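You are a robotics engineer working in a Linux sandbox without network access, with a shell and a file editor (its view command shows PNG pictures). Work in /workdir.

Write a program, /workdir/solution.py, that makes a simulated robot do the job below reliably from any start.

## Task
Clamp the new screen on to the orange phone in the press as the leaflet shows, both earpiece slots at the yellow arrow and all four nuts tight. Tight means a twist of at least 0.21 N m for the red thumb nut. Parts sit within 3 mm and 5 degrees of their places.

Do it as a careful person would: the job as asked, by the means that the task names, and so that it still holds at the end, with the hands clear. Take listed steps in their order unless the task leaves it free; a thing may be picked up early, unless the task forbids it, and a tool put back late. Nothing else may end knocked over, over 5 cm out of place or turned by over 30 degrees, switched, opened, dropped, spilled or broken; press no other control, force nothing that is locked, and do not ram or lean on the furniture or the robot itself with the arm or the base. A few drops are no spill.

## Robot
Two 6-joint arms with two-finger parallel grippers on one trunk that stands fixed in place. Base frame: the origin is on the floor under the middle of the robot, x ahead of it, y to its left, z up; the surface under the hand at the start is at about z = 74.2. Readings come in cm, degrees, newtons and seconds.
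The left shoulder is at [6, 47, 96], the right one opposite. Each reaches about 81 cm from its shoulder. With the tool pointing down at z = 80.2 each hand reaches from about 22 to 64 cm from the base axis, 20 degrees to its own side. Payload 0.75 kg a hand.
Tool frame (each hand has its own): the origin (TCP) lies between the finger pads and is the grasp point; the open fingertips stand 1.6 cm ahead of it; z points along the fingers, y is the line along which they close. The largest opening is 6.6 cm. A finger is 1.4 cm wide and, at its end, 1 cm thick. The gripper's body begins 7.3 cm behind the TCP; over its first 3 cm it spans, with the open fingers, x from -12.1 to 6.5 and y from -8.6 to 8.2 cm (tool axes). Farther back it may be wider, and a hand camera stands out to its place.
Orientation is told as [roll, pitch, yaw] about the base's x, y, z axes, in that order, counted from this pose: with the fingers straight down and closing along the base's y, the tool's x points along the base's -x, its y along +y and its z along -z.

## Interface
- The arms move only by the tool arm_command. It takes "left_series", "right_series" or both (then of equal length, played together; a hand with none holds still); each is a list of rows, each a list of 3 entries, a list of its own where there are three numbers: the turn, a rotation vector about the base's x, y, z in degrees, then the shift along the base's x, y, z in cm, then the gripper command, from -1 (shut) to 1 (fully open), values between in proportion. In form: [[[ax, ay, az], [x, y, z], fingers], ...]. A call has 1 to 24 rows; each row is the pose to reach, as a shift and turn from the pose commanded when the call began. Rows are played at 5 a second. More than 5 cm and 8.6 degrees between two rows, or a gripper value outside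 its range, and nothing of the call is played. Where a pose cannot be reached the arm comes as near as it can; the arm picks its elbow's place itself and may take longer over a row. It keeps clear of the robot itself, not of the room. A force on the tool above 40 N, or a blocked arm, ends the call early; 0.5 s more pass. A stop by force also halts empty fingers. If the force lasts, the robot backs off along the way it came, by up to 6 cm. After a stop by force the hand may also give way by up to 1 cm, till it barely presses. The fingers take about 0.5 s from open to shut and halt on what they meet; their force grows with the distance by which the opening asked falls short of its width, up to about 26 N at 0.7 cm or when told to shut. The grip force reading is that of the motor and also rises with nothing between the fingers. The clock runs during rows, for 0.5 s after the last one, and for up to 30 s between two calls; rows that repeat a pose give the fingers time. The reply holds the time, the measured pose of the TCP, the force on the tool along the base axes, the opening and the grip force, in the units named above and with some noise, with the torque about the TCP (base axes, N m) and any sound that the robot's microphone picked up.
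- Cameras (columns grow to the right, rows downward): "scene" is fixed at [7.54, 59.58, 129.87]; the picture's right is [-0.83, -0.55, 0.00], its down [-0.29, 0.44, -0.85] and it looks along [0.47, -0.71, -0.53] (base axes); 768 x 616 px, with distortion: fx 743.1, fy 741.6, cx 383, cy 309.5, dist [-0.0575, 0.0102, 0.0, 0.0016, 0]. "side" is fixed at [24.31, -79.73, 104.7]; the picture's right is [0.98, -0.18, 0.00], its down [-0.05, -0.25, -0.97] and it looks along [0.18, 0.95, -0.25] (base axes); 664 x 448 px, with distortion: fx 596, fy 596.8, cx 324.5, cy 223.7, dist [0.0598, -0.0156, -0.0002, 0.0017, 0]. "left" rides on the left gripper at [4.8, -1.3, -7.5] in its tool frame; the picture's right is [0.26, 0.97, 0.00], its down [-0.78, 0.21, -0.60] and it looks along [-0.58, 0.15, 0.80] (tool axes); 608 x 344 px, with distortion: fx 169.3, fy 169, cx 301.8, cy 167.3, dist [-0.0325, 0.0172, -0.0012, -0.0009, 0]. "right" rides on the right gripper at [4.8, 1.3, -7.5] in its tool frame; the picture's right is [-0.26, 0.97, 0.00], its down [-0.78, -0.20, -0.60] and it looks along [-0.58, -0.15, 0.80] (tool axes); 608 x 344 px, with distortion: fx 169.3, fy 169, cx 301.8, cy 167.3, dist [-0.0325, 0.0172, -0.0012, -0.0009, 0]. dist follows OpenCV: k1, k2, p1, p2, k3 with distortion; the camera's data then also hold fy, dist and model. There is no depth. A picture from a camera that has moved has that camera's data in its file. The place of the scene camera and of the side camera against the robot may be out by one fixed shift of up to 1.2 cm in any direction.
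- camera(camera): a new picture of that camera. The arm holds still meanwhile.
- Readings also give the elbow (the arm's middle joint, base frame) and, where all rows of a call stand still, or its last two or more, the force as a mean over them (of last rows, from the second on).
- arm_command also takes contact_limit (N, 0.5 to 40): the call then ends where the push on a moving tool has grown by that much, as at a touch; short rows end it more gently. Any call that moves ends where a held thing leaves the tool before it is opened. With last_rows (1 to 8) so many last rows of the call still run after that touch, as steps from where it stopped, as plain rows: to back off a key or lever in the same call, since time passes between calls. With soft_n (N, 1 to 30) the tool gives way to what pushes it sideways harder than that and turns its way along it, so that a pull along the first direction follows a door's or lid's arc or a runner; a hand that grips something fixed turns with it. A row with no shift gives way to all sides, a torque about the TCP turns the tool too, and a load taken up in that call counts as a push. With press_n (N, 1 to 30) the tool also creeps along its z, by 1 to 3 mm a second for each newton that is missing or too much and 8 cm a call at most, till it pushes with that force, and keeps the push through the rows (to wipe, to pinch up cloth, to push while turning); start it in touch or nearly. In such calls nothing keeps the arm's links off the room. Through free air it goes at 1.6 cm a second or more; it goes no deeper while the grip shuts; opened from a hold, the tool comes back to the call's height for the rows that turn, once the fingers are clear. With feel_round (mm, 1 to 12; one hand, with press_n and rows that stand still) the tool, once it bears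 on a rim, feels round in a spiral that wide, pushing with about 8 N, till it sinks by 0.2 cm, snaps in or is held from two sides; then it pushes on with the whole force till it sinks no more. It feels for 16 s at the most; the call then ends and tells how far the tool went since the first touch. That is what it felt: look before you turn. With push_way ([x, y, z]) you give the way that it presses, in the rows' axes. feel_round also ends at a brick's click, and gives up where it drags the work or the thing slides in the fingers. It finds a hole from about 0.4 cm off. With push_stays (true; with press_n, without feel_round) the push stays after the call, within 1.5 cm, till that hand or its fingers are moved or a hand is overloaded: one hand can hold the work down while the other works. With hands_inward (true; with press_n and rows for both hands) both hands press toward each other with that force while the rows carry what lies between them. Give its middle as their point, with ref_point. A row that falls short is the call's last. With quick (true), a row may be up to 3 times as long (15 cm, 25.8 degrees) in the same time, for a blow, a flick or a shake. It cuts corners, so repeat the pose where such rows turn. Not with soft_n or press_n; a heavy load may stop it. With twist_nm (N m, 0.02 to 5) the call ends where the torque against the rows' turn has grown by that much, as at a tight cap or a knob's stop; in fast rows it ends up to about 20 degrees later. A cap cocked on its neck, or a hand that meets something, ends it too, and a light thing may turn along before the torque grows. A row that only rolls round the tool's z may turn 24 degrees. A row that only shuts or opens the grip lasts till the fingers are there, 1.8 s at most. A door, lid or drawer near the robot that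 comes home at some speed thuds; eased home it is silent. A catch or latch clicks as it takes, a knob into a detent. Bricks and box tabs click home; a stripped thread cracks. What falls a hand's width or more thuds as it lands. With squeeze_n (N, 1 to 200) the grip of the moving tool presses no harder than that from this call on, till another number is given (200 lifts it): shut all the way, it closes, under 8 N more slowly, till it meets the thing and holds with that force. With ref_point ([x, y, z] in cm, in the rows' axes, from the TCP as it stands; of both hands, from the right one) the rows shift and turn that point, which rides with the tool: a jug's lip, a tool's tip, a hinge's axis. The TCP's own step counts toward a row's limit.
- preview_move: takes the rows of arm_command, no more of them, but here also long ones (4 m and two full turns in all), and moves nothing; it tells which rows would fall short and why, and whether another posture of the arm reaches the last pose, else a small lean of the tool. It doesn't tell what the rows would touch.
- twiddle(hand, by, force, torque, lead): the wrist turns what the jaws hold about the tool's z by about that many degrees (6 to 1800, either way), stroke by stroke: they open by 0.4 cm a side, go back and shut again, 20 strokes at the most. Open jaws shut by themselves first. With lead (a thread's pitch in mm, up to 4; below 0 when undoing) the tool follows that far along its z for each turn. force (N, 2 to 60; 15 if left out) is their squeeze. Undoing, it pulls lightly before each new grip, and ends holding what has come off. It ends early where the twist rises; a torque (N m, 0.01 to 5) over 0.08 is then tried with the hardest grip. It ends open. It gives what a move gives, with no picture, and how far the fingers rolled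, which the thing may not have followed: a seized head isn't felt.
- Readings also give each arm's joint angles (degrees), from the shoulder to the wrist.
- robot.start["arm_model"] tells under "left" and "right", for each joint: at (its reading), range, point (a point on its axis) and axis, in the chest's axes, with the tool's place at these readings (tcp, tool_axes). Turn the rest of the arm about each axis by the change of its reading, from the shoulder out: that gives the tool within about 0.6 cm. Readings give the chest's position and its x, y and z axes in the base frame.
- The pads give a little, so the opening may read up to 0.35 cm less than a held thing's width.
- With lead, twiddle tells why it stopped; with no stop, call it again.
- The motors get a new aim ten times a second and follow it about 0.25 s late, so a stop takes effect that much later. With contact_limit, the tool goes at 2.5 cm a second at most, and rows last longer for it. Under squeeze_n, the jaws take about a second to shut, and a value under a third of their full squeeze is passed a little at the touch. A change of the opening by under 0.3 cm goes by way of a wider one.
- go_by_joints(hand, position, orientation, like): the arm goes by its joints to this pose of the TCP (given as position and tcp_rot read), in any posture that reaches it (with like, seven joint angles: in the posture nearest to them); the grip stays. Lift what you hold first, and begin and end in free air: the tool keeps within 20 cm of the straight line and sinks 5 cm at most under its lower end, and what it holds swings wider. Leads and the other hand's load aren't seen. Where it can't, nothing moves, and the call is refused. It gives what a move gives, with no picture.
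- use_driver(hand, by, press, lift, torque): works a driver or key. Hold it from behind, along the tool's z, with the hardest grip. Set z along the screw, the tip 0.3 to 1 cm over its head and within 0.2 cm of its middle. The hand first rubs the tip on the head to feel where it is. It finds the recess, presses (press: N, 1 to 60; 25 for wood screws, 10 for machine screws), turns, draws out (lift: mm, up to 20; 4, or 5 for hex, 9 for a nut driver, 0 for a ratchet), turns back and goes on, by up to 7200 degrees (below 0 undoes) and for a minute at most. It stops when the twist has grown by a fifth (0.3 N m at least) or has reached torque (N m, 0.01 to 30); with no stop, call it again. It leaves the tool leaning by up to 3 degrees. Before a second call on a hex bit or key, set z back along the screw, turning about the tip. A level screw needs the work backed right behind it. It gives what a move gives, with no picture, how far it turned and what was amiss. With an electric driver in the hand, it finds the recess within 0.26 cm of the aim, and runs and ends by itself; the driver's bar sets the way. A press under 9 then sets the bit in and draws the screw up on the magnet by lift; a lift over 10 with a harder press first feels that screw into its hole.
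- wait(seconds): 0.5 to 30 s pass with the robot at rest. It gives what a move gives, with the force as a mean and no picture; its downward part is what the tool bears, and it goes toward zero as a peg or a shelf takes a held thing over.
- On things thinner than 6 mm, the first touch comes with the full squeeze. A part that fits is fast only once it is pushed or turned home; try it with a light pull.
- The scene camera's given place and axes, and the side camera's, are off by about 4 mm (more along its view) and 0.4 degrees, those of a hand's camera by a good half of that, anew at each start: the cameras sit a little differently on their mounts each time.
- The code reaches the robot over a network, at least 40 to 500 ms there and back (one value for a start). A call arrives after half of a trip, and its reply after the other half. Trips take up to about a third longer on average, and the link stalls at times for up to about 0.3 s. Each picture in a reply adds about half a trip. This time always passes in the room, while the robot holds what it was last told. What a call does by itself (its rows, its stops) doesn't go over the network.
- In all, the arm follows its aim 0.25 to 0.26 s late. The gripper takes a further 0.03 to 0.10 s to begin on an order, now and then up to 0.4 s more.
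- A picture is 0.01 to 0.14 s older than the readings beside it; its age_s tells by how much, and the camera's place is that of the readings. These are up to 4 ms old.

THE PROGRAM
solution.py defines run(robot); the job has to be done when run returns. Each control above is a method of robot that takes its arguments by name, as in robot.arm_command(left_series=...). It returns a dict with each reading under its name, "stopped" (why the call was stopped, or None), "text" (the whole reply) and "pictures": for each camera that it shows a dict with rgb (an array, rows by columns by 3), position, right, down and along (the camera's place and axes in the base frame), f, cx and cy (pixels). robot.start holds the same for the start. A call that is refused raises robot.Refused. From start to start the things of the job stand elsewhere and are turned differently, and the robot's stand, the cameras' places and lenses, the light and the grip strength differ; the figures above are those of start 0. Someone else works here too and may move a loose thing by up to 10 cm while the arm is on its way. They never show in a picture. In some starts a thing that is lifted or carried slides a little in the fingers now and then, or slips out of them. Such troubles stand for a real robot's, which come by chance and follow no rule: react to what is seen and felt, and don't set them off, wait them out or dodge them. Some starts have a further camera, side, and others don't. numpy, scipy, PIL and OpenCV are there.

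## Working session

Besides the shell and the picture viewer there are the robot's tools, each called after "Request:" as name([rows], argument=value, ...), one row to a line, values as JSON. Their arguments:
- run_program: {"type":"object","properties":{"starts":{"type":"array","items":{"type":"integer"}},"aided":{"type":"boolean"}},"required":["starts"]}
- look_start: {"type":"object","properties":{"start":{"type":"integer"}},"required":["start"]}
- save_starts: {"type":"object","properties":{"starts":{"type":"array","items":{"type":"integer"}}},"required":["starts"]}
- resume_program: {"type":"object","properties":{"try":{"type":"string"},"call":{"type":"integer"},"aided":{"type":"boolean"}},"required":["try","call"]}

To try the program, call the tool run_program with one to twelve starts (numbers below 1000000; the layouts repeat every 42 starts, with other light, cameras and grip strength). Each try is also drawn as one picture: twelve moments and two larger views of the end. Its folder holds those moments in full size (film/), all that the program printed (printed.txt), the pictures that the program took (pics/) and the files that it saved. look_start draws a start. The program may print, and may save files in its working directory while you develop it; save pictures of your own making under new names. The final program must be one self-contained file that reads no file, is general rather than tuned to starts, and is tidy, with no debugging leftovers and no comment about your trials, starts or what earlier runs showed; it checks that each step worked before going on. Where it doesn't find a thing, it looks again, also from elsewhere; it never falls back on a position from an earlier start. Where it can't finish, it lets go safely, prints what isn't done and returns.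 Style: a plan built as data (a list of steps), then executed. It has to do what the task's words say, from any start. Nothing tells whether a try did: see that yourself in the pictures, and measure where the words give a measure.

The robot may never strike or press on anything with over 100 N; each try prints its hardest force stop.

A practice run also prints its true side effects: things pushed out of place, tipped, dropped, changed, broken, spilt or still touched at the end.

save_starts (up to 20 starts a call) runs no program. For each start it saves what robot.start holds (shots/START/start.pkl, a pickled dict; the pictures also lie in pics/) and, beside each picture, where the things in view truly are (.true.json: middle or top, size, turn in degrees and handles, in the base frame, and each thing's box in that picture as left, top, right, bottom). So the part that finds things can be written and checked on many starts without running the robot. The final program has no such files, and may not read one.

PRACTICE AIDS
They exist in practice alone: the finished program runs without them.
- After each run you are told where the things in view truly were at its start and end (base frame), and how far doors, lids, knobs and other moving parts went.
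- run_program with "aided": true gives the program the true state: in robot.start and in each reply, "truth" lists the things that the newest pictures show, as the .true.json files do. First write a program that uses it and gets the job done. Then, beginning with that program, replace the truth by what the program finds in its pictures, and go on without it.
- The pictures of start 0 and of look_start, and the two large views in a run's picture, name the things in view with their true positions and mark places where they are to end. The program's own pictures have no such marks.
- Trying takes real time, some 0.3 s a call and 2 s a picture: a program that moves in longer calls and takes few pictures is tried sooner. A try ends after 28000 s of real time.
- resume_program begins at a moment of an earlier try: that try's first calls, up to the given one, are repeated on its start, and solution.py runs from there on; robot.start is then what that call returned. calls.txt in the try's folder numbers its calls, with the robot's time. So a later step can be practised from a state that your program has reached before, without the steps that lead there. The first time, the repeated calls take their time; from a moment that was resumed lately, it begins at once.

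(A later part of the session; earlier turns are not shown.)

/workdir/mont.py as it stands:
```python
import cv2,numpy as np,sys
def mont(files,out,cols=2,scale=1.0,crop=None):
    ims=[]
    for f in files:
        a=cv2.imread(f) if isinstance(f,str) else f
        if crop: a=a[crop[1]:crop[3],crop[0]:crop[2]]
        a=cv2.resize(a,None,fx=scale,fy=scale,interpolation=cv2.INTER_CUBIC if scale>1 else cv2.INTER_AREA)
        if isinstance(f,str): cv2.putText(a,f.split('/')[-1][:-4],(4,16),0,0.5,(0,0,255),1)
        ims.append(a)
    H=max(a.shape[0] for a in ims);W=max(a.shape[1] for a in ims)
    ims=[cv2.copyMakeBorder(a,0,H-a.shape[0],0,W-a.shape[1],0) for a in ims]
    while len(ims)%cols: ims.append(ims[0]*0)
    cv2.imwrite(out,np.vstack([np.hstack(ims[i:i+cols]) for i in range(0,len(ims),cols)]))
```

Request:
run_program(starts=[11,34,39,28,9,10], aided=true)

```text
start 11: the program ran to its end; ended at 1491 s after 980 calls; force stops 0; side effects: none; picture: runs/033_start11/film.png
truly, at the start (base frame, cm): screen press middle [47.3, 9.2, 76.5], turned -80.0 degrees; orange phone middle [46.9, 26.9, 74.6], turned 43.0 degrees; new phone screen middle [59.6, 27.5, 75.6], turned 93.0 degrees; clear press plate middle [62.3, 7.0, 76.0], turned -90.0 degrees; red thumb nut middle [40.3, -10.8, 75.0], turned 41.0 degrees; red thumb nut middle [51.6, -19.2, 75.0], turned 72.0 degrees; red thumb nut middle [53.5, -3.9, 75.0], turned 79.0 degrees; red thumb nut middle [63.1, -8.0, 75.0], turned -167.0 degrees; screen rest middle [59.6, 27.5, 74.8], turned -87.0 degrees; new port board middle [44.0, 52.0, 75.6], turned 0.0 degrees; board rest middle [44.0, 52.0, 74.8], turned -90.0 degrees; yellow scrap tray middle [60.5, 52.0, 75.1],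 turned -90.0 degrees; press leaflet middle [79.6, 7.7, 87.3], turned -89.0 degrees
truly, at the end (base frame, cm): screen press middle [45.2, 10.5, 76.5], turned -85.0 degrees; orange phone middle [45.2, 10.6, 76.4], turned -85.0 degrees; new phone screen middle [45.2, 10.6, 76.8], turned -85.0 degrees; clear press plate middle [45.2, 10.6, 78.8], turned -85.0 degrees; red thumb nut middle [50.0, 5.9, 78.9], turned 81.0 degrees; red thumb nut middle [40.3, 15.1, 78.9], turned 121.0 degrees; red thumb nut middle [49.1, 15.9, 78.9], turned 138.0 degrees; red thumb nut middle [41.2, 5.2, 78.9], turned 139.0 degrees; yellow cloth middle [38.2, -44.7, 75.8]; new port board middle [44.0, 52.0, 75.6], turned 0.0 degrees; board rest middle [44.0, 52.0, 74.8], turned -90.0 degrees; blue tray middle [60.5, -45.5, 75.5], turned -90.0 degrees; screen rest middle [59.6, 27.5, 74.8], turned -87.0 degrees; yellow scrap tray middle [60.5, 52.0, 75.1], turned -90.0 degrees
the screen cannot be seated as it is held
the left arm was stopped: stopped in row 20 (left hand): the
the left arm was stopped: stopped in row 20 (left hand): the
Done.

start 34: the program ran to its end; ended at 1467 s after 890 calls; force stops 0; side effects: none; picture: runs/033_start34/film.png
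truly, at the start (base frame, cm): screen press middle [41.4, -1.5, 76.5], turned -87.0 degrees; orange phone middle [46.5, 23.9, 74.6], turned -151.0 degrees; new phone screen middle [59.2, 14.8, 75.6], turned 79.0 degrees; clear press plate middle [56.6, -1.0, 76.0], turned -87.0 degrees; red thumb nut middle [43.3, -16.4, 75.0], turned -46.0 degrees; red thumb nut middle [40.2, -29.8, 75.0], turned -50.0 degrees; red thumb nut middle [54.3, -15.6, 75.0], turned -18.0 degrees; red thumb nut middle [47.6, -27.0, 75.0], turned -86.0 degrees
truly, at the end (base frame, cm): screen press middle [40.7, -1.5, 76.5], turned -88.0 degrees; orange phone middle [40.8, -1.5, 76.4], turned -88.0 degrees; new phone screen middle [40.8, -1.5, 76.8], turned -88.0 degrees; clear press plate middle [40.7, -1.5, 78.8], turned -89.0 degrees; red thumb nut middle [36.2, 3.3, 78.9], turned 71.0 degrees; red thumb nut middle [36.5, -6.7, 78.9], turned 38.0 degrees; red thumb nut middle [45.0, 3.6, 78.9], turned -60.0 degrees; red thumb nut middle [45.3, -6.4, 78.9], turned 33.0 degrees; new port board middle [39.0, 42.0, 75.6], turned 0.0 degrees; board rest middle [39.0, 42.0, 74.8], turned -90.0 degrees; yellow cloth middle [33.2, -54.7, 75.8]; yellow scrap tray middle [55.5, 42.0, 75.1], turned -90.0 degrees; blue tray middle [55.5, -55.5, 75.5], turned -90.0 degrees; burnt port board middle [58.0, 55.0, 74.4], turned -10.0 degrees
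the nut 4 is not where it was
the nut 4 is not where it was
the nut 4 is not where it was
the nut 4 is not where it was
the nut 4 is not where it was
Done.

start 39: the program ran to its end; ended at 1868 s after 1212 calls; force stops 0; side effects: none; picture: runs/033_start39/film.png
truly, at the start (base frame, cm): screen press middle [50.1, -0.6, 76.5], turned -100.0 degrees; orange phone middle [48.0, 28.3, 74.6], turned 46.0 degrees; new phone screen middle [63.1, 17.3, 75.6], turned 64.0 degrees; clear press plate middle [61.4, -25.5, 76.0], turned -93.0 degrees; red thumb nut middle [40.0, -17.4, 75.0], turned 77.0 degrees; red thumb nut middle [45.1, -23.1, 75.0], turned -60.0 degrees; red thumb nut middle [49.2, -17.3, 75.0], turned 78.0 degrees; red thumb nut middle [43.1, -29.1, 75.0], turned -20.0 degrees; screen rest middle [63.1, 17.3, 74.8], turned -116.0 degrees; new port board middle [44.0, 42.0, 75.6], turned 0.0 degrees; board rest middle [44.0, 42.0, 74.8], turned -90.0 degrees; yellow cloth middle [38.2, -54.7, 75.8]
truly, at the end (base frame, cm): screen press middle [48.9, -1.0, 76.5], turned -99.0 degrees; orange phone middle [49.0, -0.9, 76.4], turned -99.0 degrees; new phone screen middle [49.0, -0.9, 76.8], turned -99.0 degrees; clear press plate middle [49.0, -0.9, 78.8], turned -99.0 degrees; red thumb nut middle [54.0, 3.3, 78.9], turned -69.0 degrees; red thumb nut middle [45.3, 4.6, 78.9], turned 170.0 degrees; red thumb nut middle [43.8, -5.2, 78.9], turned -5.0 degrees; red thumb nut middle [52.5, -6.6, 78.9], turned 98.0 degrees; new port board middle [44.0, 42.0, 75.6], turned 0.0 degrees; board rest middle [44.0, 42.0, 74.8], turned -90.0 degrees; yellow cloth middle [38.2, -54.7, 75.8]; yellow scrap tray middle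 [60.5, 42.0, 75.1], turned -90.0 degrees; blue tray middle [60.5, -55.5, 75.5], turned -90.0 degrees; burnt port board middle [63.0, 55.0, 74.4], turned -10.0 degrees
the left arm was stopped: stopped in row 7 (left hand): the 
Done.

start 28: the program ran to its end; ended at 3123 s after 1989 calls; force stops 0; side effects: none; picture: runs/033_start28/film.png
truly, at the start (base frame, cm): screen press middle [41.8, -5.7, 76.5], turned -95.0 degrees; orange phone middle [44.2, 9.8, 74.6], turned -170.0 degrees; new phone screen middle [58.1, 15.1, 75.6], turned 72.0 degrees; clear press plate middle [57.3, -7.5, 76.0], turned -87.0 degrees; red thumb nut middle [41.8, -21.0, 75.0], turned 0.0 degrees; red thumb nut middle [35.6, -30.1, 75.0], turned -176.0 degrees; red thumb nut middle [59.2, -19.5, 75.0], turned 161.0 degrees; red thumb nut middle [49.0, -35.1, 75.0], turned -66.0 degrees; screen rest middle [58.1, 15.1, 74.8], turned -108.0 degrees; new port board middle [39.0, 37.0, 75.6], turned 0.0 degrees; board rest middle [39.0, 37.0, 74.8], turned -90.0 degrees; yellow scrap tray middle [55.5, 37.0, 75.1], turned -90.0 degrees
truly, at the end (base frame, cm): screen press middle [42.0, -7.0, 76.5], turned -110.0 degrees; orange phone middle [41.9, -7.0, 76.4], turned -110.0 degrees; new phone screen middle [41.9, -6.9, 76.8], turned -109.0 degrees; clear press plate middle [41.9, -6.9, 78.8], turned -109.0 degrees; red thumb nut middle [39.5, -0.8, 78.9], turned -159.0 degrees; red thumb nut middle [47.8, -3.8, 78.9], turned -26.0 degrees; new port board middle [39.0, 37.0, 75.6], turned 0.0 degrees; board rest middle [39.0, 37.0, 74.8], turned -90.0 degrees; yellow cloth middle [33.2, -59.7, 75.8]; yellow scrap tray middle [55.5, 37.0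, 75.1], turned -90.0 degrees; burnt port board middle [58.0, 50.0, 74.4], turned -10.0 degrees; blue tray middle [55.5, -60.5, 75.5], turned -90.0 degrees; screen rest middle [58.1, 15.1, 74.8], turned -108.0 degrees
the left arm was stopped: stopped in row 12 (left hand): the
the nut 1 is not in the hand
Done.

start 9: the program ran to its end; ended at 1507 s after 875 calls; force stops 0; side effects: none; picture: runs/033_start9/film.png
truly, at the start (base frame, cm): screen press middle [42.1, 9.3, 76.5], turned 93.0 degrees; orange phone middle [45.1, 30.0, 74.6], turned -75.0 degrees; new phone screen middle [58.4, 29.9, 75.6], turned 99.0 degrees; clear press plate middle [57.5, 9.6, 76.0], turned -93.0 degrees; red thumb nut middle [34.9, -5.1, 75.0], turned -72.0 degrees; red thumb nut middle [35.9, -11.3, 75.0], turned -158.0 degrees; red thumb nut middle [54.9, -8.2, 75.0], turned 46.0 degrees; red thumb nut middle [53.5, -16.8, 75.0], turned -130.0 degrees; screen rest middle [58.4, 29.9, 74.8], turned -81.0 degrees; new port board middle [39.0, 52.0, 75.6], turned 0.0 degrees; board rest middle [39.0, 52.0, 74.8], turned -90.0 degrees; yellow scrap tray middle [55.5, 52.0, 75.1], turned -90.0 degrees; press leaflet middle [74.9, 9.0, 87.3], turned -90.0 degrees; screen carton middle [75.0, 40.0, 77.0], turned -88.0 degrees
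truly, at the end (base frame, cm): screen press middle [41.6, 9.4, 76.5], turned 94.0 degrees; orange phone middle [41.7, 9.3, 76.4], turned 94.0 degrees; new phone screen middle [41.7, 9.3, 76.8], turned 94.0 degrees; clear press plate middle [41.6, 9.3, 78.8], turned -86.0 degrees; red thumb nut middle [36.9, 14.1, 78.9], turned 175.0 degrees; red thumb nut middle [46.3, 4.7, 78.9], turned -105.0 degrees; red thumb nut middle [45.7, 14.7, 78.9], turned 7.0 degrees; red thumb nut middle [37.6, 4.1, 78.9], turned -149.0 degrees; yellow cloth middle [33.2, -44.7, 75.8]; new port board middle [39.0, 52.0, 75.6], turned 0.0 degrees; board rest middle [39.0, 52.0, 74.8], turned -90.0 degrees; blue tray middle [55.5, -45.5, 75.5], turned -90.0 degrees; yellow scrap tray middle [55.5, 52.0, 75.1], turned -90.0 degrees; screen rest middle [58.4, 29.9, 74.8], turned -81.0 degrees; burnt port board middle [58.0, 65.0, 74.4], turned -10.0 degrees
Done.

start 10: the program ran to its end; ended at 1340 s after 814 calls; force stops 0; side effects: none; picture: runs/033_start10/film.png
truly, at the start (base frame, cm): screen press middle [41.5, -2.5, 76.5], turned -94.0 degrees; orange phone middle [40.5, 16.8, 74.6], turned -4.0 degrees; new phone screen middle [54.1, 17.5, 75.6], turned 74.0 degrees; clear press plate middle [55.7, -1.2, 76.0], turned -88.0 degrees; red thumb nut middle [45.3, -25.0, 75.0], turned -171.0 degrees; red thumb nut middle [40.2, -30.6, 74.8], turned -180.0 degrees; red thumb nut middle [45.0, -17.1, 75.0], turned -91.0 degrees; red thumb nut middle [52.7, -17.4, 75.0], turned -166.0 degrees; screen rest middle [54.1, 17.5, 74.8], turned -106.0 degrees; new port board middle [39.0, 42.0, 75.6], turned 0.0 degrees; board rest middle [39.0,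 42.0, 74.8], turned -90.0 degrees; press leaflet middle [74.6, 0.9, 87.3], turned -90.0 degrees
truly, at the end (base frame, cm): screen press middle [41.0, -2.6, 76.5], turned -94.0 degrees; orange phone middle [41.0, -2.6, 76.4], turned -94.0 degrees; new phone screen middle [41.1, -2.5, 76.8], turned -94.0 degrees; clear press plate middle [41.1, -2.5, 78.8], turned -94.0 degrees; red thumb nut middle [45.0, -7.9, 78.9], turned -44.0 degrees; red thumb nut middle [37.0, 2.7, 78.9], turned 34.0 degrees; red thumb nut middle [45.7, 2.1, 78.9], turned -37.0 degrees; red thumb nut middle [36.3, -7.3, 78.9], turned 113.0 degrees; new port board middle [39.0, 42.0, 75.6], turned 0.0 degrees; board rest middle [39.0, 42.0, 74.8], turned -90.0 degrees; yellow cloth middle [33.2, -54.7, 75.8]; yellow scrap tray middle [55.5, 42.0, 75.1], turned -90.0 degrees; blue tray middle [55.5, -55.5, 75.5], turned -90.0 degrees; burnt port board middle [58.0, 55.0, 74.4], turned -10.0 degrees; screen rest middle [54.1, 17.5, 74.8], turned -106.0 degrees
Done.
```

```bash
cd /workdir; for s in 11 34 39 28 9 10; do echo == $s; W=170 ./sm 033_start$s NOTHING; done; grep -c XXXX o1.txt o2.txt; grep XXXX o1.txt o2.txt
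```

```text
== 11
#0 0s #17 49s #45 92s #135 240s #162 280s #309 528s #385 665s #474 831s #576 1019s #622 1080s  fails 9
#59 t=115 TROUBLE lay the screen on the phone : the screen cannot be seated as it is held
#79 t=150 TROUBLE lay the screen on the phone : the left arm was stopped: stopped in row 20 (left hand): the held thing left the tool; the commanded pose is now the measu
#547 t=964 TROUBLE screw a nut on to stud 4 : the left arm was stopped: stopped in row 20 (left hand): the held thing left the tool; the commanded pose is now the measure
CHECK 3 lean 0 0.26:0 0.57:1
CHECK 2 lean 0 0.23:0 0.13:0 0.04:0 -0.10:0 0.24:0 0.44:0 0.74:0
CHECK 1 lean 0 0.29:0 0.28:0 0.23:0 0.04:0 0.09:0 0.35:0 0.50:0 0.52:2 0.52:4 0.44:4 0.47:4 -0.02:4
CHECK 0 lean -10 0.00:0 0.31:0 0.44:0 0.49:1 0.55:1 0.54:2 0.49:2 0.51:2 0.49:3 0.49:3 0.40:3 0.18:4
== 34
#0 0s #17 61s #46 106s #91 182s #127 243s #200 369s #299 551s #396 738s #494 935s #537 994s  fails 17
#210 t=384 TROUBLE screw a nut on to stud 2 : the nut 4 is not where it was
#223 t=404 TROUBLE screw a nut on to stud 2 : the nut 4 is not where it was
#412 t=767 TROUBLE screw a nut on to stud 4 : the nut 4 is not where it was
#415 t=772 TROUBLE recover : the nut 4 is not where it was
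#420 t=790 TROUBLE screw a nut on to stud 4 : the nut 4 is not where it was
CHECK 3 lean 0 0.30:0 0.24:0 0.13:0 0.14:0 -0.04:0 0.21:0 0.42:0 0.66:1
CHECK 2 lean 0 0.31:0 0.20:0 0.18:0 0.04:0 0.00:0 0.26:0 0.48:0 0.68:0
CHECK 1 lean 0 0.13:0 0.10:0 0.00:0 0.22:0 0.48:1 0.59:3
CHECK 0 lean 0 0.15:0 0.11:0 0.00:0 0.01:0 0.30:0 0.51:1 0.65:3
== 39
#0 0s #17 55s #54 126s #116 236s #143 283s #261 497s #351 659s #619 1024s #690 1156s #760 1260s  fails 6
#324 t=613 TROUBLE screw a nut on to stud 2 : the left arm was stopped: stopped in row 7 (left hand): the held thing left the tool; the commanded pose is now the measured
CHECK 3 lean 0 0.12:0 -0.05:0 0.20:0 0.43:0 0.42:3 0.53:5
CHECK 2 lean -30 0.02:0 0.35:0 0.54:0 0.53:0 0.50:0 0.49:0 0.45:0 0.41:1 0.42:1 0.29:1 0.05:1 0.05:1
CHECK 1 lean 0 0.18:0 0.13:0 0.10:0 -0.07:0 0.27:0 0.44:0 0.56:3
CHECK 0 lean -20 0.21:0 0.08:0 0.02:0 0.17:0 0.35:0 0.45:0 0.51:1 0.48:1 0.48:2 0.53:3 0.58:3
== 28
#0 0s #17 56s #45 106s #109 223s #135 272s #197 391s #271 538s #396 757s #484 939s #540 1032s  fails 5
#79 t=168 TROUBLE lay the screen on the phone : the left arm was stopped: stopped in row 12 (left hand): the held thing left the tool; the commanded pose is now the measu
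#410 t=780 TROUBLE screw a nut on to stud 4 : the nut 1 is not in the hand
CHECK 3 lean 0 0.04:0 -0.03:0 0.04:0 0.29:0 0.53:1 0.60:2
CHECK 2 lean -15 0.23:0 0.16:0 0.14:0 0.05:0 -0.02:0 0.24:0 0.33:0 0.41:0 0.23:-1 0.27:-1 -0.01:-1 -0.06:-1
CHECK 1 lean 0 0.24:0 0.18:0 0.17:0 0.14:0 0.02:0 0.08:0 0.27:0 0.47:0 0.34:0 0.42:1 0.34:1 0.31:1
CHECK 0 lean 0 0.45:0 0.31:0 0.23:0 0.21:0 0.29:0 0.20:0 0.17:0 0.02:0 0.03:0 0.20:0 0.40:1 0.49:1
== 9
#0 0s #17 52s #52 116s #93 186s #117 224s #188 361s #299 594s #375 750s #472 948s #535 1057s  fails 2
CHECK 3 lean 0 0.44:0 0.54:3 0.40:4 0.41:4 0.32:5
CHECK 2 lean 0 0.02:0 0.03:0 0.28:0 0.52:0 0.44:0 0.40:0 0.25:1 0.30:1 0.21:1 0.10:1 0.17:1 0.00:1
CHECK 1 lean 0 0.19:1 0.11:1 0.07:1 0.01:1 0.19:1 0.35:1 0.37:1 0.35:1 0.28:2 0.27:2 0.08:2 0.02:2
CHECK 0 lean 0 0.00:-1 0.06:-1 0.34:-1 0.48:0 0.45:0 0.36:1 0.27:1 0.24:1 0.29:1 0.18:1 0.12:1 0.08:1
== 10
#0 0s #17 58s #44 103s #95 191s #124 242s #196 367s #274 512s #380 720s #454 858s #503 928s  fails 2
CHECK 3 lean 0 0.41:1 0.45:3 0.29:3 0.29:3 0.19:3 0.07:3 -0.09:3 0.18:3 0.39:4 0.51:7
CHECK 2 lean -10 0.48:-1 0.45:0 0.45:0 0.43:0 0.44:0 0.38:0 0.28:0 0.28:0 0.12:0 0.13:0 0.05:0 -0.13:0
CHECK 1 lean 0 0.05:0 -0.02:0 0.36:0 0.53:1 0.56:4
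CHECK 0 lean 0 0.21:0 0.49:0 0.60:2
o1.txt:0
o2.txt:1
o2.txt:39 |l35 3.1 |XXXX |r25 1.4 || r15 0.8 [r-15/90] r25 1.4 [l0/335] r0 3.5> [l-30/35] r5 0.2 [r0/335] 9s
```

```bash
cd /workdir; W=150 ./lg 033_start10 | grep route | head -12; W=150 ./lg 033_start34 '^$' | grep 'nut 4' | sed -n '1,60p'
```

```text
#17 t=58 route phone [41.05 16.78 74.22] yaw -4 cost 0.88  left lean 15 skew [0. 0. 0.] w 5.75
#44 t=103 route screen [54.54 17.72 75.43] yaw 74 cost 1.12  left lean 15 skew [0. 0. 0.] w 5.75
#95 t=191 route plate [55.99 -0.78 74.1 ] yaw 92 cost 4.02  right lean 30 skew [ 0. -0. -30.] w 1.75
#124 t=242 route nut 1 [ 45.69 -24.96 74.23] yaw 2 cost 0.10  right lean 5 skew [0. 0. 0.] w 2.65
#196 t=367 route nut 4 [ 40.46 -30.74 74.16] yaw 8 cost 0.27  right lean 10 skew [0. 0. 0.] w 2.65
#274 t=512 route nut 3 [ 45.25 -17.08 74.22] yaw -3 cost 1.15  right lean -20 skew [0. 0. 0.] w 2.65
#380 t=720 route nut 2 [ 53.05 -17.19 74.24] yaw -1 cost 0.09  right lean 5 skew [0. 0. 0.] w 2.65
   v2 side nut 4 ok 0.37 17/50 0.04
   v4 left nut 4 FAIL 0.53 32/60 0.00
   v6 right nut 4 ok 0.70 35/50 0.04
   v8 right nut 4 ok 0.75 23/55 0.10
#200 t=369 route nut 4 [ 40.39 -30.33 74.2 ] yaw -0 cost 0.26  right lean 10 skew [0. 0. 0.] w 2.65
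   v57 right nut 4 ok 0.76 38/50 0.12
   v58 right nut 4 ok 0.59 29/50 0.08
   v59 right nut 4 FAIL 0.53 28/50 0.00
#210 t=384 TROUBLE screw a nut on to stud 2 : the nut 4 is not where it was
   v61 right nut 4 ok 0.85 42/50 0.01
#216 t=394 route nut 4 [ 40.42 -30.28 74.2 ] yaw -4 cost 0.26  right lean 10 skew [0. 0. 0.] w 2.65
   v62 right nut 4 ok 0.78 38/50 0.08
   v63 right nut 4 ok 0.62 30/50 0.05
   v64 right nut 4 FAIL 0.50 26/50 0.00
#223 t=404 TROUBLE screw a nut on to stud 2 : the nut 4 is not where it was
   v65 right nut 4 ok 0.75 49/70 0.07
#396 t=738 route nut 4 [ 40.48 -30.27 76.08] yaw 5 cost 11.09 relay right lean -140 skew [0. 0. 0.] w 2.65
   v99 right nut 4 ok 0.69 44/70 0.09
   v100 right nut 4 ok 0.70 45/70 0.04
   v101 right nut 4 ok 0.68 44/70 0.04
#404 t=750 down nut 4 miss [ 0.24 0.03 -0.01 0.23 -0.77 0.66] w 4.40 Fz 3.40 tips [1.02 0.99] z 1.95 tilt 8.1
   v102 right nut 4 ok 0.57 27/70 0.25
#407 t=754 lifted nut 4 miss [ 0.14 0.26 -0.12 1.48 -1.88 1.36] w 2.55 Fz -7.50 tips [1.18 1.16] z 4.07 tilt 6.6
   v103 right nut 4 FAIL 0.18 8/70 0.00
   v103 right nut 4 FAIL 0.27 13/70 0.00
#412 t=767 TROUBLE screw a nut on to stud 4 : the nut 4 is not where it was
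   v104 right nut 4 FAIL 0.41 19/70 0.00
   v104 right nut 4 FAIL 0.43 20/70 0.00
#415 t=772 TROUBLE recover : the nut 4 is not where it was
#415 t=772 route nut 4 [ 39.32 -27.08 78.12] yaw 54 cost 1.18  right lean 25 skew [0. 0. 0.] w 2.65
   v105 right nut 4 FAIL 0.00 0/50 0.00
#420 t=790 TROUBLE screw a nut on to stud 4 : the nut 4 is not where it was
   v108 scene nut 4 ok 0.92 50/56 0.03
#428 t=814 route nut 4 [ 39.58 -31.19 74.2 ] yaw -6 cost 0.06  right lean 0 skew [0. 0. 0.] w 2.65
   v109 right nut 4 ok 0.89 45/50 0.18
   v110 right nut 4 ok 0.98 49/50 0.08
   v111 right nut 4 ok 0.96 48/50 0.03
#436 t=831 down nut 4 miss [ 0.17 -0.15 0.06 -0.34 -0.24 2.06] w 4.47 Fz 4.10 tips [0.45 0.46] z -0.02 tilt 0.0
   v112 right nut 4 ok 0.97 32/50 0.12
#439 t=835 lifted nut 4 miss [ 0.03 -0.21 -0.03 0.53 -0.25 1.55] w 2.72 Fz -8.20 tips [0.35 0.37] z 2.21 tilt 1.0
   v113 right nut 4 ok 1.00 33/50 0.02
   v114 right nut 4 ok 1.00 33/50 0.00
#447 t=848 hover nut 4 miss [0.08 0.03 0.36 0.11 0.04 0.34] w 2.72 Fz 4.40 tips [0.36 0.39] in press [  5.01  -4.38  4.94  -0.16  -0.04 -164.66]
   v115 right nut 4 ok 1.00 33/50 0.04
#449 t=850 seated nut 4 miss [-0.02 0.07 -0.1 -0.77 -0.31 0.61] w 2.72 Fz 9.80 tips [0.33 0.35] in press [  5.01  -4.47  4.48  1.17  0.28 -164.39]
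   v116 right nut 4 ok 0.97 48/50 0.07
#452 t=853 left nut 4 miss [0. 0. 0. 0. 0. 0.] w 3.73 Fz -5.30 tips [3.91 3.92] in press [  4.99  -4.46  4.41  1.54  0.81 -163.79]
   v117 right nut 4 ok 0.97 48/50 0.11
   v118 right nut 4 ok 1.00 50/50 0.02
#461 t=872   twist nut 4 335 z 4.53 Mz 0.06 w 2.53 F [-2. -2. 3.] P [41.19 -1.87] -89.0 
   v119 right nut 4 ok 0.94 47/50 0.01
#467 t=884   twist nut 4 335 z 4.42 Mz -0.04 w 2.73 F [-3. -3. 2.] P [41.2 -1.86] -89.0 
   v120 right nut 4 ok 0.98 49/50 0.01
#474 t=897   twist nut 4 335 z 4.31 Mz 0.09 w 2.55 F [1. 0. 6.] P [41.19 -1.85] -89.0 
   v121 right nut 4 ok 0.98 49/50 0.01
#480 t=910   twist nut 4 335 z 4.20 Mz 0.10 w 2.74 F [3. 5. 0.] P [41.19 -1.85] -89.0 
   v122 right nut 4 ok 0.94 47/50 0.01
#485 t=922   twist nut 4 335 z 4.07 Mz 0.08 w 2.59 F [5. 6. 1.] P [41.21 -1.87] -89.0 
   v123 right nut 4 ok 0.90 45/50 0.01
#492 t=932   twist nut 4 83 z 3.95 Mz 0.05 w 2.69 F [6. 8. 0.] P [41.18 -1.85] -89.0 
```

```bash
cd /workdir; W=130 ./lg 033_start28 | sed -n '/CHECKPOINT 8/,$p' | grep -v align | sed 's/ w [0-9.]* G / G/; s/P \[[^]]*\]//; s/  */ /g' | awk 'NR<45 || NR%3==0' | head -80
```

```text
CHECKPOINT 8 call 484 STEP level the plate t=939
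#484 t=939 stroke right lean 0 sweep 335.00
#514 t=989 tight nut 1 335 z 3.91 s0.1 G21.10 -98.4 3 8 10 4 9 4 -2 3 8 10 14 7 6 13
#531 t=1016 tight nut 1 311 z 3.79 s0.1 G20.70 -98.4 13 8 0 11 -2 -1 10 14 5 2 11 44 40 46
CHECKPOINT 9 call 540 STEP tighten the nuts crosswise t=1032
#540 t=1032 stroke right lean -15 sweep 75.00
#551 t=1051 twist nut 3 75 z 4.09 Mz 0.09 w 2.73 F [-10. -13. -0.] -98.4 
#557 t=1062 twist nut 3 75 z 4.05 Mz 0.08 w 2.55 F [-11. -16. 1.] -98.3 
#562 t=1071 twist nut 3 75 z 4.01 Mz 0.09 w 2.69 F [-11. -16. -0.] -98.4 
#567 t=1080 twist nut 3 75 z 3.98 Mz 0.12 w 2.70 F [-13. -18. 1.] -98.4 
#572 t=1090 twist nut 3 75 z 3.95 Mz 0.11 w 2.56 F [-13. -18. 1.] -98.4 
#574 t=1093 stroke right lean -15 sweep 75.00
#592 t=1118 tight nut 3 75 z 3.91 s0.3 G21.30 -98.4 -1 5 3 2 5 5 2 0 10 8
#601 t=1132 tight nut 3 75 z 3.88 s0.3 G21.50 -98.5 -1 5 3 2 5 5 2 0 10 8 3 6 9
#609 t=1145 tight nut 3 75 z 3.84 s0.3 G20.80 -98.5 3 2 5 5 2 0 10 8 3 6 9 -2 8 8
#616 t=1157 tight nut 3 75 z 3.81 s0.3 G21.30 -98.6 5 2 0 10 8 3 6 9 -2 8 8 0 7 5
#623 t=1169 tight nut 3 75 z 3.78 s0.2 G20.90 -98.6 10 8 3 6 9 -2 8 8 0 7 5 4 1 11
#630 t=1181 tight nut 3 75 z 3.75 s0.2 G20.90 -98.6 6 9 -2 8 8 0 7 5 4 1 11 -1 6 9
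#637 t=1192 tight nut 3 75 z 3.72 s0.2 G20.70 -98.7 8 8 0 7 5 4 1 11 -1 6 9 3 2 7
#644 t=1204 tight nut 3 75 z 3.70 s0.3 G21.30 -98.7 7 5 4 1 11 -1 6 9 3 2 7 3 17 28
#653 t=1217 tight nut 3 51 z 3.67 s0.9 G21.40 -98.7 -1 6 9 3 2 7 3 17 28 33 36 31 25 2
#662 t=1231 tight nut 3 70 z 3.66 s0.7 G21.50 -98.7 3 2 7 3 17 28 33 36 31 25 2 9 15 41
#673 t=1246 tight nut 3 75 z 3.64 s0.5 G20.90 -98.8 36 31 25 2 9 15 41 19 10 38 31 13 1 45
#683 t=1260 tight nut 3 75 z 3.63 s0.6 G18.60 -98.8 41 19 10 38 31 13 1 45 15 9 33 20 9 26
#691 t=1272 tight nut 3 47 z 3.62 s0.9 G20.70 -99.1 31 13 1 45 15 9 33 20 9 26 -7 36 23 2
#697 t=1281 tight nut 3 46 z 3.62 s0.6 G20.50 -99.1 1 45 15 9 33 20 9 26 -7 36 23 2 -4 8
#703 t=1289 tight nut 3 33 z 3.62 s0.3 G20.90 -99.4 15 9 33 20 9 26 -7 36 23 2 -4 8 43 52
#705 t=1293 stroke left lean 0 sweep 335.00
#733 t=1338 tight nut 4 335 z 3.85 s0.2 G20.50 -99.4 8 10 8 6 10 -3 6 3 5 6 3 1 6 6
#743 t=1353 tight nut 4 97 z 3.73 s0.2 G21.00 -99.3 -3 6 3 5 6 3 1 6 6 14 19 25 41 48
#745 t=1356 stroke right lean 0 sweep 335.00
#774 t=1403 tight nut 2 335 z 4.02 s0.1 G21.20 -99.2 9 3 4 4 11 10 12 13 9 4 4 8 0 3
#792 t=1430 tight nut 2 301 z 3.88 s0.1 G21.00 -99.5 3 4 3 12 8 8 3 11 9 11 31 41 44 57
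#794 t=1433 stroke right lean 0 sweep 335.00
#814 t=1469 tight nut 1 95 z 3.80 s0.1 G21.10 -100.0 0 9 3 2 3 7 6 6 21 37 54
#816 t=1472 stroke right lean -15 sweep 75.00
#834 t=1494 tight nut 3 40 z 3.66 s0.6 G21.00 -100.0 18 10 1 4 23 30 22 23
#845 t=1509 tight nut 3 75 z 3.65 s0.2 G20.80 -100.0 18 10 1 4 23 30 22 23 4 28 25 5 16
#854 t=1523 tight nut 3 75 z 3.63 s0.6 G21.10 -100.1 4 23 30 22 23 4 28 25 5 16 -2 25 11 32
#862 t=1535 tight nut 3 58 z 3.63 s1.0 G20.30 -100.3 23 4 28 25 5 16 -2 25 11 32 20 -5 27 12
#872 t=1549 tight nut 3 69 z 3.62 s0.8 G21.00 -100.8 16 -2 25 11 32 20 -5 27 12 12 38 24 27 15
#880 t=1560 tight nut 3 52 z 3.61 s0.6 G21.20 -101.5 32 20 -5 27 12 12 38 24 27 15 15 38 34 31
#887 t=1570 tight nut 3 39 z 3.61 s0.6 G18.80 -101.7 27 12 12 38 24 27 15 15 38 34 31 23 4 30
#895 t=1582 tight nut 3 47 z 3.62 s0.6 G20.90 -101.7 38 24 27 15 15 38 34 31 23 4 30 19 2 34
#903 t=1593 tight nut 3 46 z 3.62 s0.6 G21.30 -101.8 15 38 34 31 23 4 30 19 2 34 20 2 37 20
#927 t=1627 tight nut 3 75 z 3.61 s0.2 G21.70 -101.9 37 20 22 0 35 19 4 33 21 21 22 19 11 15
#949 t=1660 tight nut 3 59 z 3.61 s1.0 G20.80 -102.9 22 19 11 15 -4 33 20 0 35 18 24 8 26 11
#968 t=1687 stroke right lean 0 sweep 335.00
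#1006 t=1740 tight nut 2 96 z 3.75 s0.9 G17.90 -103.6 28 28 20 14 -3 20 39 40 34 26 20 15 11
#1039 t=1783 tight nut 2 55 z 3.66 s0.7 G21.20 -104.3 32 10 22 27 19 12 29 13 31 28 16 7 41 13
#1059 t=1809 tight nut 1 10 z 3.75 s0.0 G21.50 -104.3 25 49
#1079 t=1839 stroke right lean 0 sweep 335.00
#1112 t=1886 tight nut 2 40 z 3.64 s0.2 G21.10 -105.1 34 24 25 13 3 11 25 48
#1126 t=1904 stroke right lean -15 sweep 80.00
#1167 t=1963 tight nut 3 59 z 3.64 s0.7 G20.30 -105.3 40 31 32 24 4 10 29 18 6 26 9 24 33 11
#1197 t=2006 tight nut 3 56 z 3.62 s0.7 G21.20 -105.3 39 33 5 18 25 31 21 8 32 16 4 42 36 6
#1221 t=2040 tight nut 3 53 z 3.60 s0.7 G20.90 -105.8 36 6 21 5 31 6 19 33 35 22 20 10 41 9
#1246 t=2075 tight nut 3 47 z 3.60 s0.6 G21.50 -106.5 10 41 9 28 3 27 22 13 26 37 20 16 30 38
#1268 t=2107 tight nut 3 52 z 3.60 s0.8 G22.10 -107.5 20 16 30 38 21 14 18 -8 -5 38 26 15 4 23
#1297 t=2147 tight nut 3 80 z 3.60 s0.1 G21.10 -107.7 23 0 30 16 -1 40 35 28 15 -3 30 17 16 26
#1315 t=2175 stroke left lean 0 sweep 335.00
#1351 t=2236 tight nut 2 50 z 3.63 s0.5 G21.20 -108.0 30 26 26 11 9 -1 25 43 45 42
#1365 t=2256 stroke right lean -15 sweep 80.00
#1407 t=2318 tight nut 3 80 z 3.60 s0.2 G20.80 -107.9 33 20 13 7 2 26 12 29 16 -4 28 14 27 24
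#1428 t=2351 tight nut 3 51 z 3.59 s0.7 G21.60 -108.2 16 -4 28 14 27 24 17 19 26 11 17 6 -1 34
#1461 t=2397 tight nut 3 80 z 3.58 s0.2 G20.60 -108.8 32 22 14 27 35 26 0 18 2 35 32 18 11 20
#1485 t=2433 tight nut 3 53 z 3.57 s0.8 G20.70 -108.9 11 20 -1 36 31 7 18 31 34 11 24 8 34 21
#1510 t=2468 tight nut 3 55 z 3.58 s0.7 G21.20 -109.0 21 24 7 38 38 24 18 4 37 27 19 -1 40 15
#1538 t=2512 tight nut 4 30 z 3.74 s0.3 G21.20 -108.8 8 -1 15 37 38 37
#1570 t=2561 tight nut 2 12 z 3.60 s0.2 G20.90 -108.9 35 36 26 22 11 10 5 17 31 13 30 31 47
#1586 t=2582 stroke right lean -15 sweep 130.00
#1625 t=2639 tight nut 3 43 z 3.60 s0.8 G21.20 -109.0 18 -12 28 17 31 39 26 11 32 26 9 35 32 14
#1645 t=2669 tight nut 3 35 z 3.60 s0.6 G20.70 -109.1 32 26 9 35 32 14 1 35 21 -5 29 3 35 33
#1665 t=2699 tight nut 3 37 z 3.59 s0.6 G21.60 -109.0 21 -5 29 3 35 33 19 7 24 4 35 21 3 37
#1689 t=2734 tight nut 3 48 z 3.58 s0.7 G18.30 -109.0 3 37 24 1 45 29 19 0 28 3 41 33 29 5
#1710 t=2763 tight nut 3 40 z 3.57 s0.6 G19.70 -109.0 3 41 33 29 5 4 37 0 6 41 30 -3 5 29
#1731 t=2794 tight nut 3 41 z 3.57 s0.6 G21.30 -109.0 41 30 -3 5 29 1 31 21 12 32 29 10 4 21
#1751 t=2826 tight nut 3 38 z 3.56 s0.6 G21.20 -109.1 12 32 29 10 4 21 10 27 14 4 24 20 9 38
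#1774 t=2859 tight nut 3 42 z 3.56 s0.7 G21.30 -109.2 20 9 38 24 7 36 23 21 28 35 2 6 38 4
#1797 t=2891 tight nut 3 38 z 3.56 s0.0 G20.90 -109.3 28 35 2 6 38 4 22 26 2 10 6 39 36 36
```

```bash
cd /workdir; python - <<'E'
from mont import mont
import glob,cv2,numpy as np
d='runs/033_start34'
ps=sorted(glob.glob(d+'/pics/*.png')); print(len(ps),ps[:3])
def crop(f,c,r=70):
    a=cv2.imread(f); h,w=a.shape[:2]; a=a[max(0,h//2+c[1]-r):h//2+c[1]+r,w//2+c[0]-r:w//2+c[0]+r]; return cv2.resize(a,(420,420),interpolation=cv2.INTER_CUBIC)
fs=glob.glob(d+'/fail_059*')+glob.glob(d+'/m_101*')+glob.glob(d+'/fail_103*')+glob.glob(d+'/m_111*')+sorted(glob.glob('runs/033_start10/m_*_down.jpg'))[-3:-1]
print(fs); mont(fs,'v.png',2,0.62)
E
```

```text
198 ['runs/033_start34/pics/000_left.png', 'runs/033_start34/pics/000_right.png', 'runs/033_start34/pics/000_scene.png']
['runs/033_start34/fail_059_nut4.jpg', 'runs/033_start34/m_101_down.jpg', 'runs/033_start34/fail_103_nut4.jpg', 'runs/033_start34/m_111_down.jpg', 'runs/033_start10/m_054_down.jpg', 'runs/033_start10/m_069_down.jpg']
```

View /workdir/v.png

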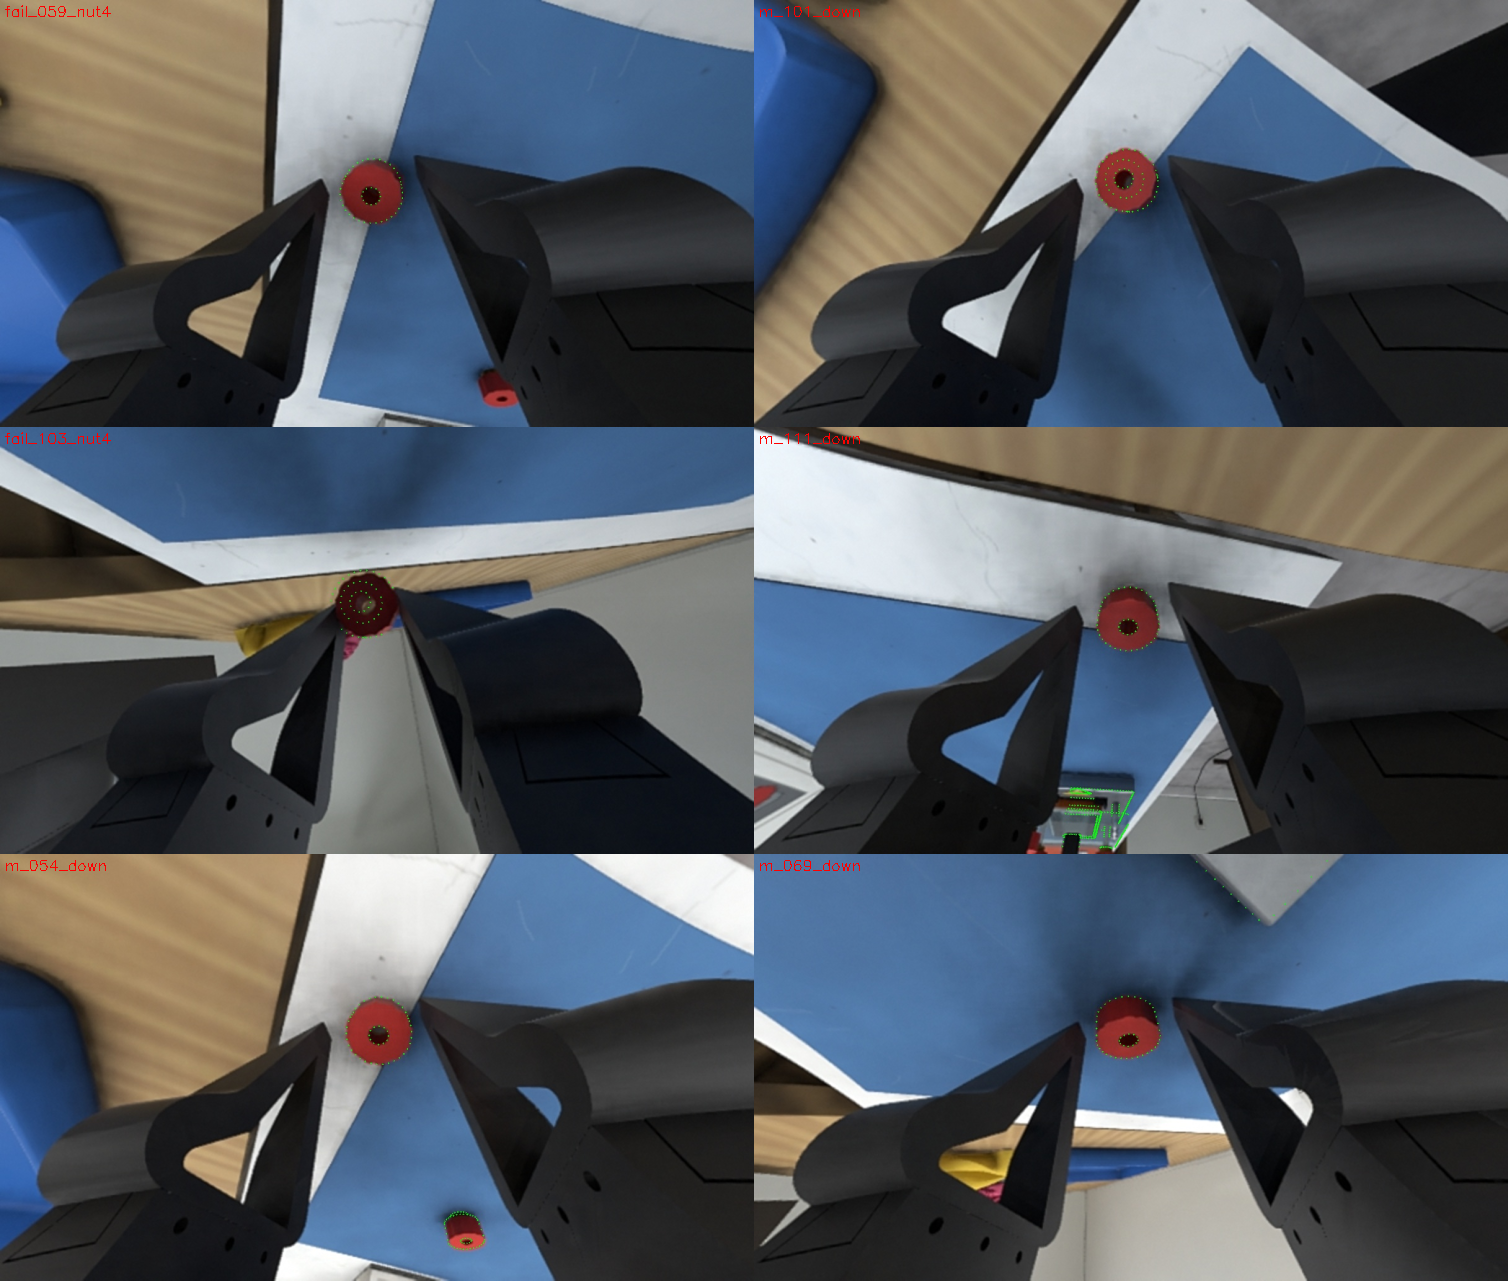

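```bash
cd /workdir; W=150 ./lg 033_start11 | grep -A14 '#547 t' | grep -v twist; echo; W=150 ./lg 033_start39 | grep -A34 '#324 t' | grep -v twist; echo; W=150 ./lg 033_start28 | grep -B3 -A8 '#410 t' | grep -v twist
```

```text
#547 t=964 TROUBLE screw a nut on to stud 4 : the left arm was stopped: stopped in row 20 (left hand): the held thing left the tool; the commanded pos
#549 t=966 stroke left lean 0 sweep 335.00
   v131 left nut 3 FAIL 0.05 2/50 0.00
   v131 left press FAIL 0.20 26/390 0.00
   v131 REGAIN True 0.92 229/489 [-0.58 0.28 -4.44]
  align [-0.11 -0.1 -0.1 ] looks 2 moves 3
   v135 left nut 3 FAIL 0.12 4/50 0.00
CHECKPOINT 8 call 576 STEP level the plate t=1019
#576 t=1019 stroke left lean 0 sweep 335.00
#603 t=1052   tight nut 1 335 z 3.91 s0.2 w 2.68 G 33.60 P [45.78 9.6 ] -87.5 -1 2 9 9 6 8 3 4 3 0 9 11 11 1
#615 t=1069   tight nut 1 187 z 3.79 s0.1 w 2.53 G 32.50 P [45.63 9.74] -87.9 3 0 9 11 11 1 9 4 6 7 4 29 38 54
   v139 left nut 2 FAIL 0.23 7/55 0.00

#324 t=613 TROUBLE screw a nut on to stud 2 : the left arm was stopped: stopped in row 7 (left hand): the held thing left the tool; the commanded pose
#326 t=616 stroke left lean 0 sweep 335.00
CHECKPOINT 6 call 351 STEP screw a nut on to stud 3 t=659
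#351 t=659 route nut 1 [ 40.64 -17.19 74.2 ] yaw 4 cost 4.26  right lean -40 skew [0. 0. 0.] w 2.65
   v85 right press FAIL 0.45 50/332 0.00
   v85 REGAIN False 0.54 69/431 [0. 0. 0.]
   v86 right press FAIL 0.35 19/320 0.00
   v86 REGAIN False 0.54 33/369 [0. 0. 0.]
#360 t=678 down nut 1 miss [ 0.07 0.03 0.05 -0.05 0.03 0.01] w 4.44 Fz 5.30 tips [0.45 0.45] z -0.01 tilt 0.1
   v87 right press FAIL 0.45 55/334 0.00
   v87 REGAIN False 0.59 85/432 [0. 0. 0.]
#363 t=682 lifted nut 1 miss [-0.03 0.02 -0.  -0.92 -1.  -0.5 ] w 2.59 Fz -7.60 tips [0.38 0.38] z 2.24 tilt 1.2
#372 t=700 hover nut 1 miss [ 0.02 -0.08 0.61 0.21 0.27 -0.16] w 2.57 Fz 3.30 tips [0.36 0.36] in press [ -4.98  4.48  5.19  0.1  0.45 149.83]
#374 t=702 seated nut 1 miss [ 0.02 0.04 -0.06 -0.89 0.38 0.31] w 2.56 Fz 9.50 tips [0.32 0.31] in press [ -5.06  4.45  4.51 -1.31 -0.06 150.31]
#377 t=707 left nut 1 miss [0. 0. 0. 0. 0. 0.] w 3.54 Fz -6.90 tips [3.39 3.43] in press [ -5.13  4.55  4.44 -1.23  0.55 149.32]
#377 t=707 stroke left lean -35 sweep 40.00
  align [0.03 0.12 0.01] looks 1 moves 3
  align [0.01 0.02 0.15] looks 1 moves 3
  align [ 0.12 0.11 -0.02] looks 1 moves 3

CHECKPOINT 7 call 396 STEP screw a nut on to stud 4 t=757
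#396 t=757 route nut 1 [ 60.19 -18.99 74.24] yaw -3 cost 0.52  right lean 15 skew [0. 0. 0.] w 2.65
#408 t=775 down nut 1 miss [ 0.02 -0.02 -0.15 0.24 0.08 -3.48] w 4.36 Fz -7.40 tips [0.25 0.26] z 0.02 tilt 0.0
#410 t=780 TROUBLE screw a nut on to stud 4 : the nut 1 is not in the hand
   v102 right plate FAIL 0.63 38/78 0.00
#414 t=785 route nut 1 [ 61.32 -16.72 74.2 ] yaw -3 cost 0.83  right lean 20 skew [0. 0. 0.] w 2.65
#424 t=817 down nut 1 miss [-0.  -0.14 -0.23 -0.05 0.11 -1.77] w 4.42 Fz 3.60 tips [0.17 0.17] z 0.00 tilt 0.0
#427 t=822 lifted nut 1 miss [ 0.18 -0.01 -0.2 -0.9  0.69 -1.47] w 2.68 Fz -7.00 tips [0.22 0.19] z 1.42 tilt 0.2
#436 t=843 hover nut 1 miss [-0.07 -0.01 0.47 0.04 0.01 0.14] w 2.68 Fz 4.40 tips [0.22 0.17] in press [ 5.07 -4.52 5.05 0.  0.04 60.14]
#438 t=844 seated nut 1 miss [ 0.01 -0.01 -0.06 -0.16 0.17 -0.01] w 2.68 Fz 7.90 tips [0.21 0.15] in press [ 5.06 -4.44 4.52 -0.23 -0.09 59.99]
#441 t=848 left nut 1 miss [0. 0. 0. 0. 0. 0.] w 3.67 Fz -7.70 tips [3.6 3.54] in press [ 5.08 -4.41 4.46 -0.09 -0.55 59.5 ]
#441 t=848 stroke right lean 0 sweep 335.00
```

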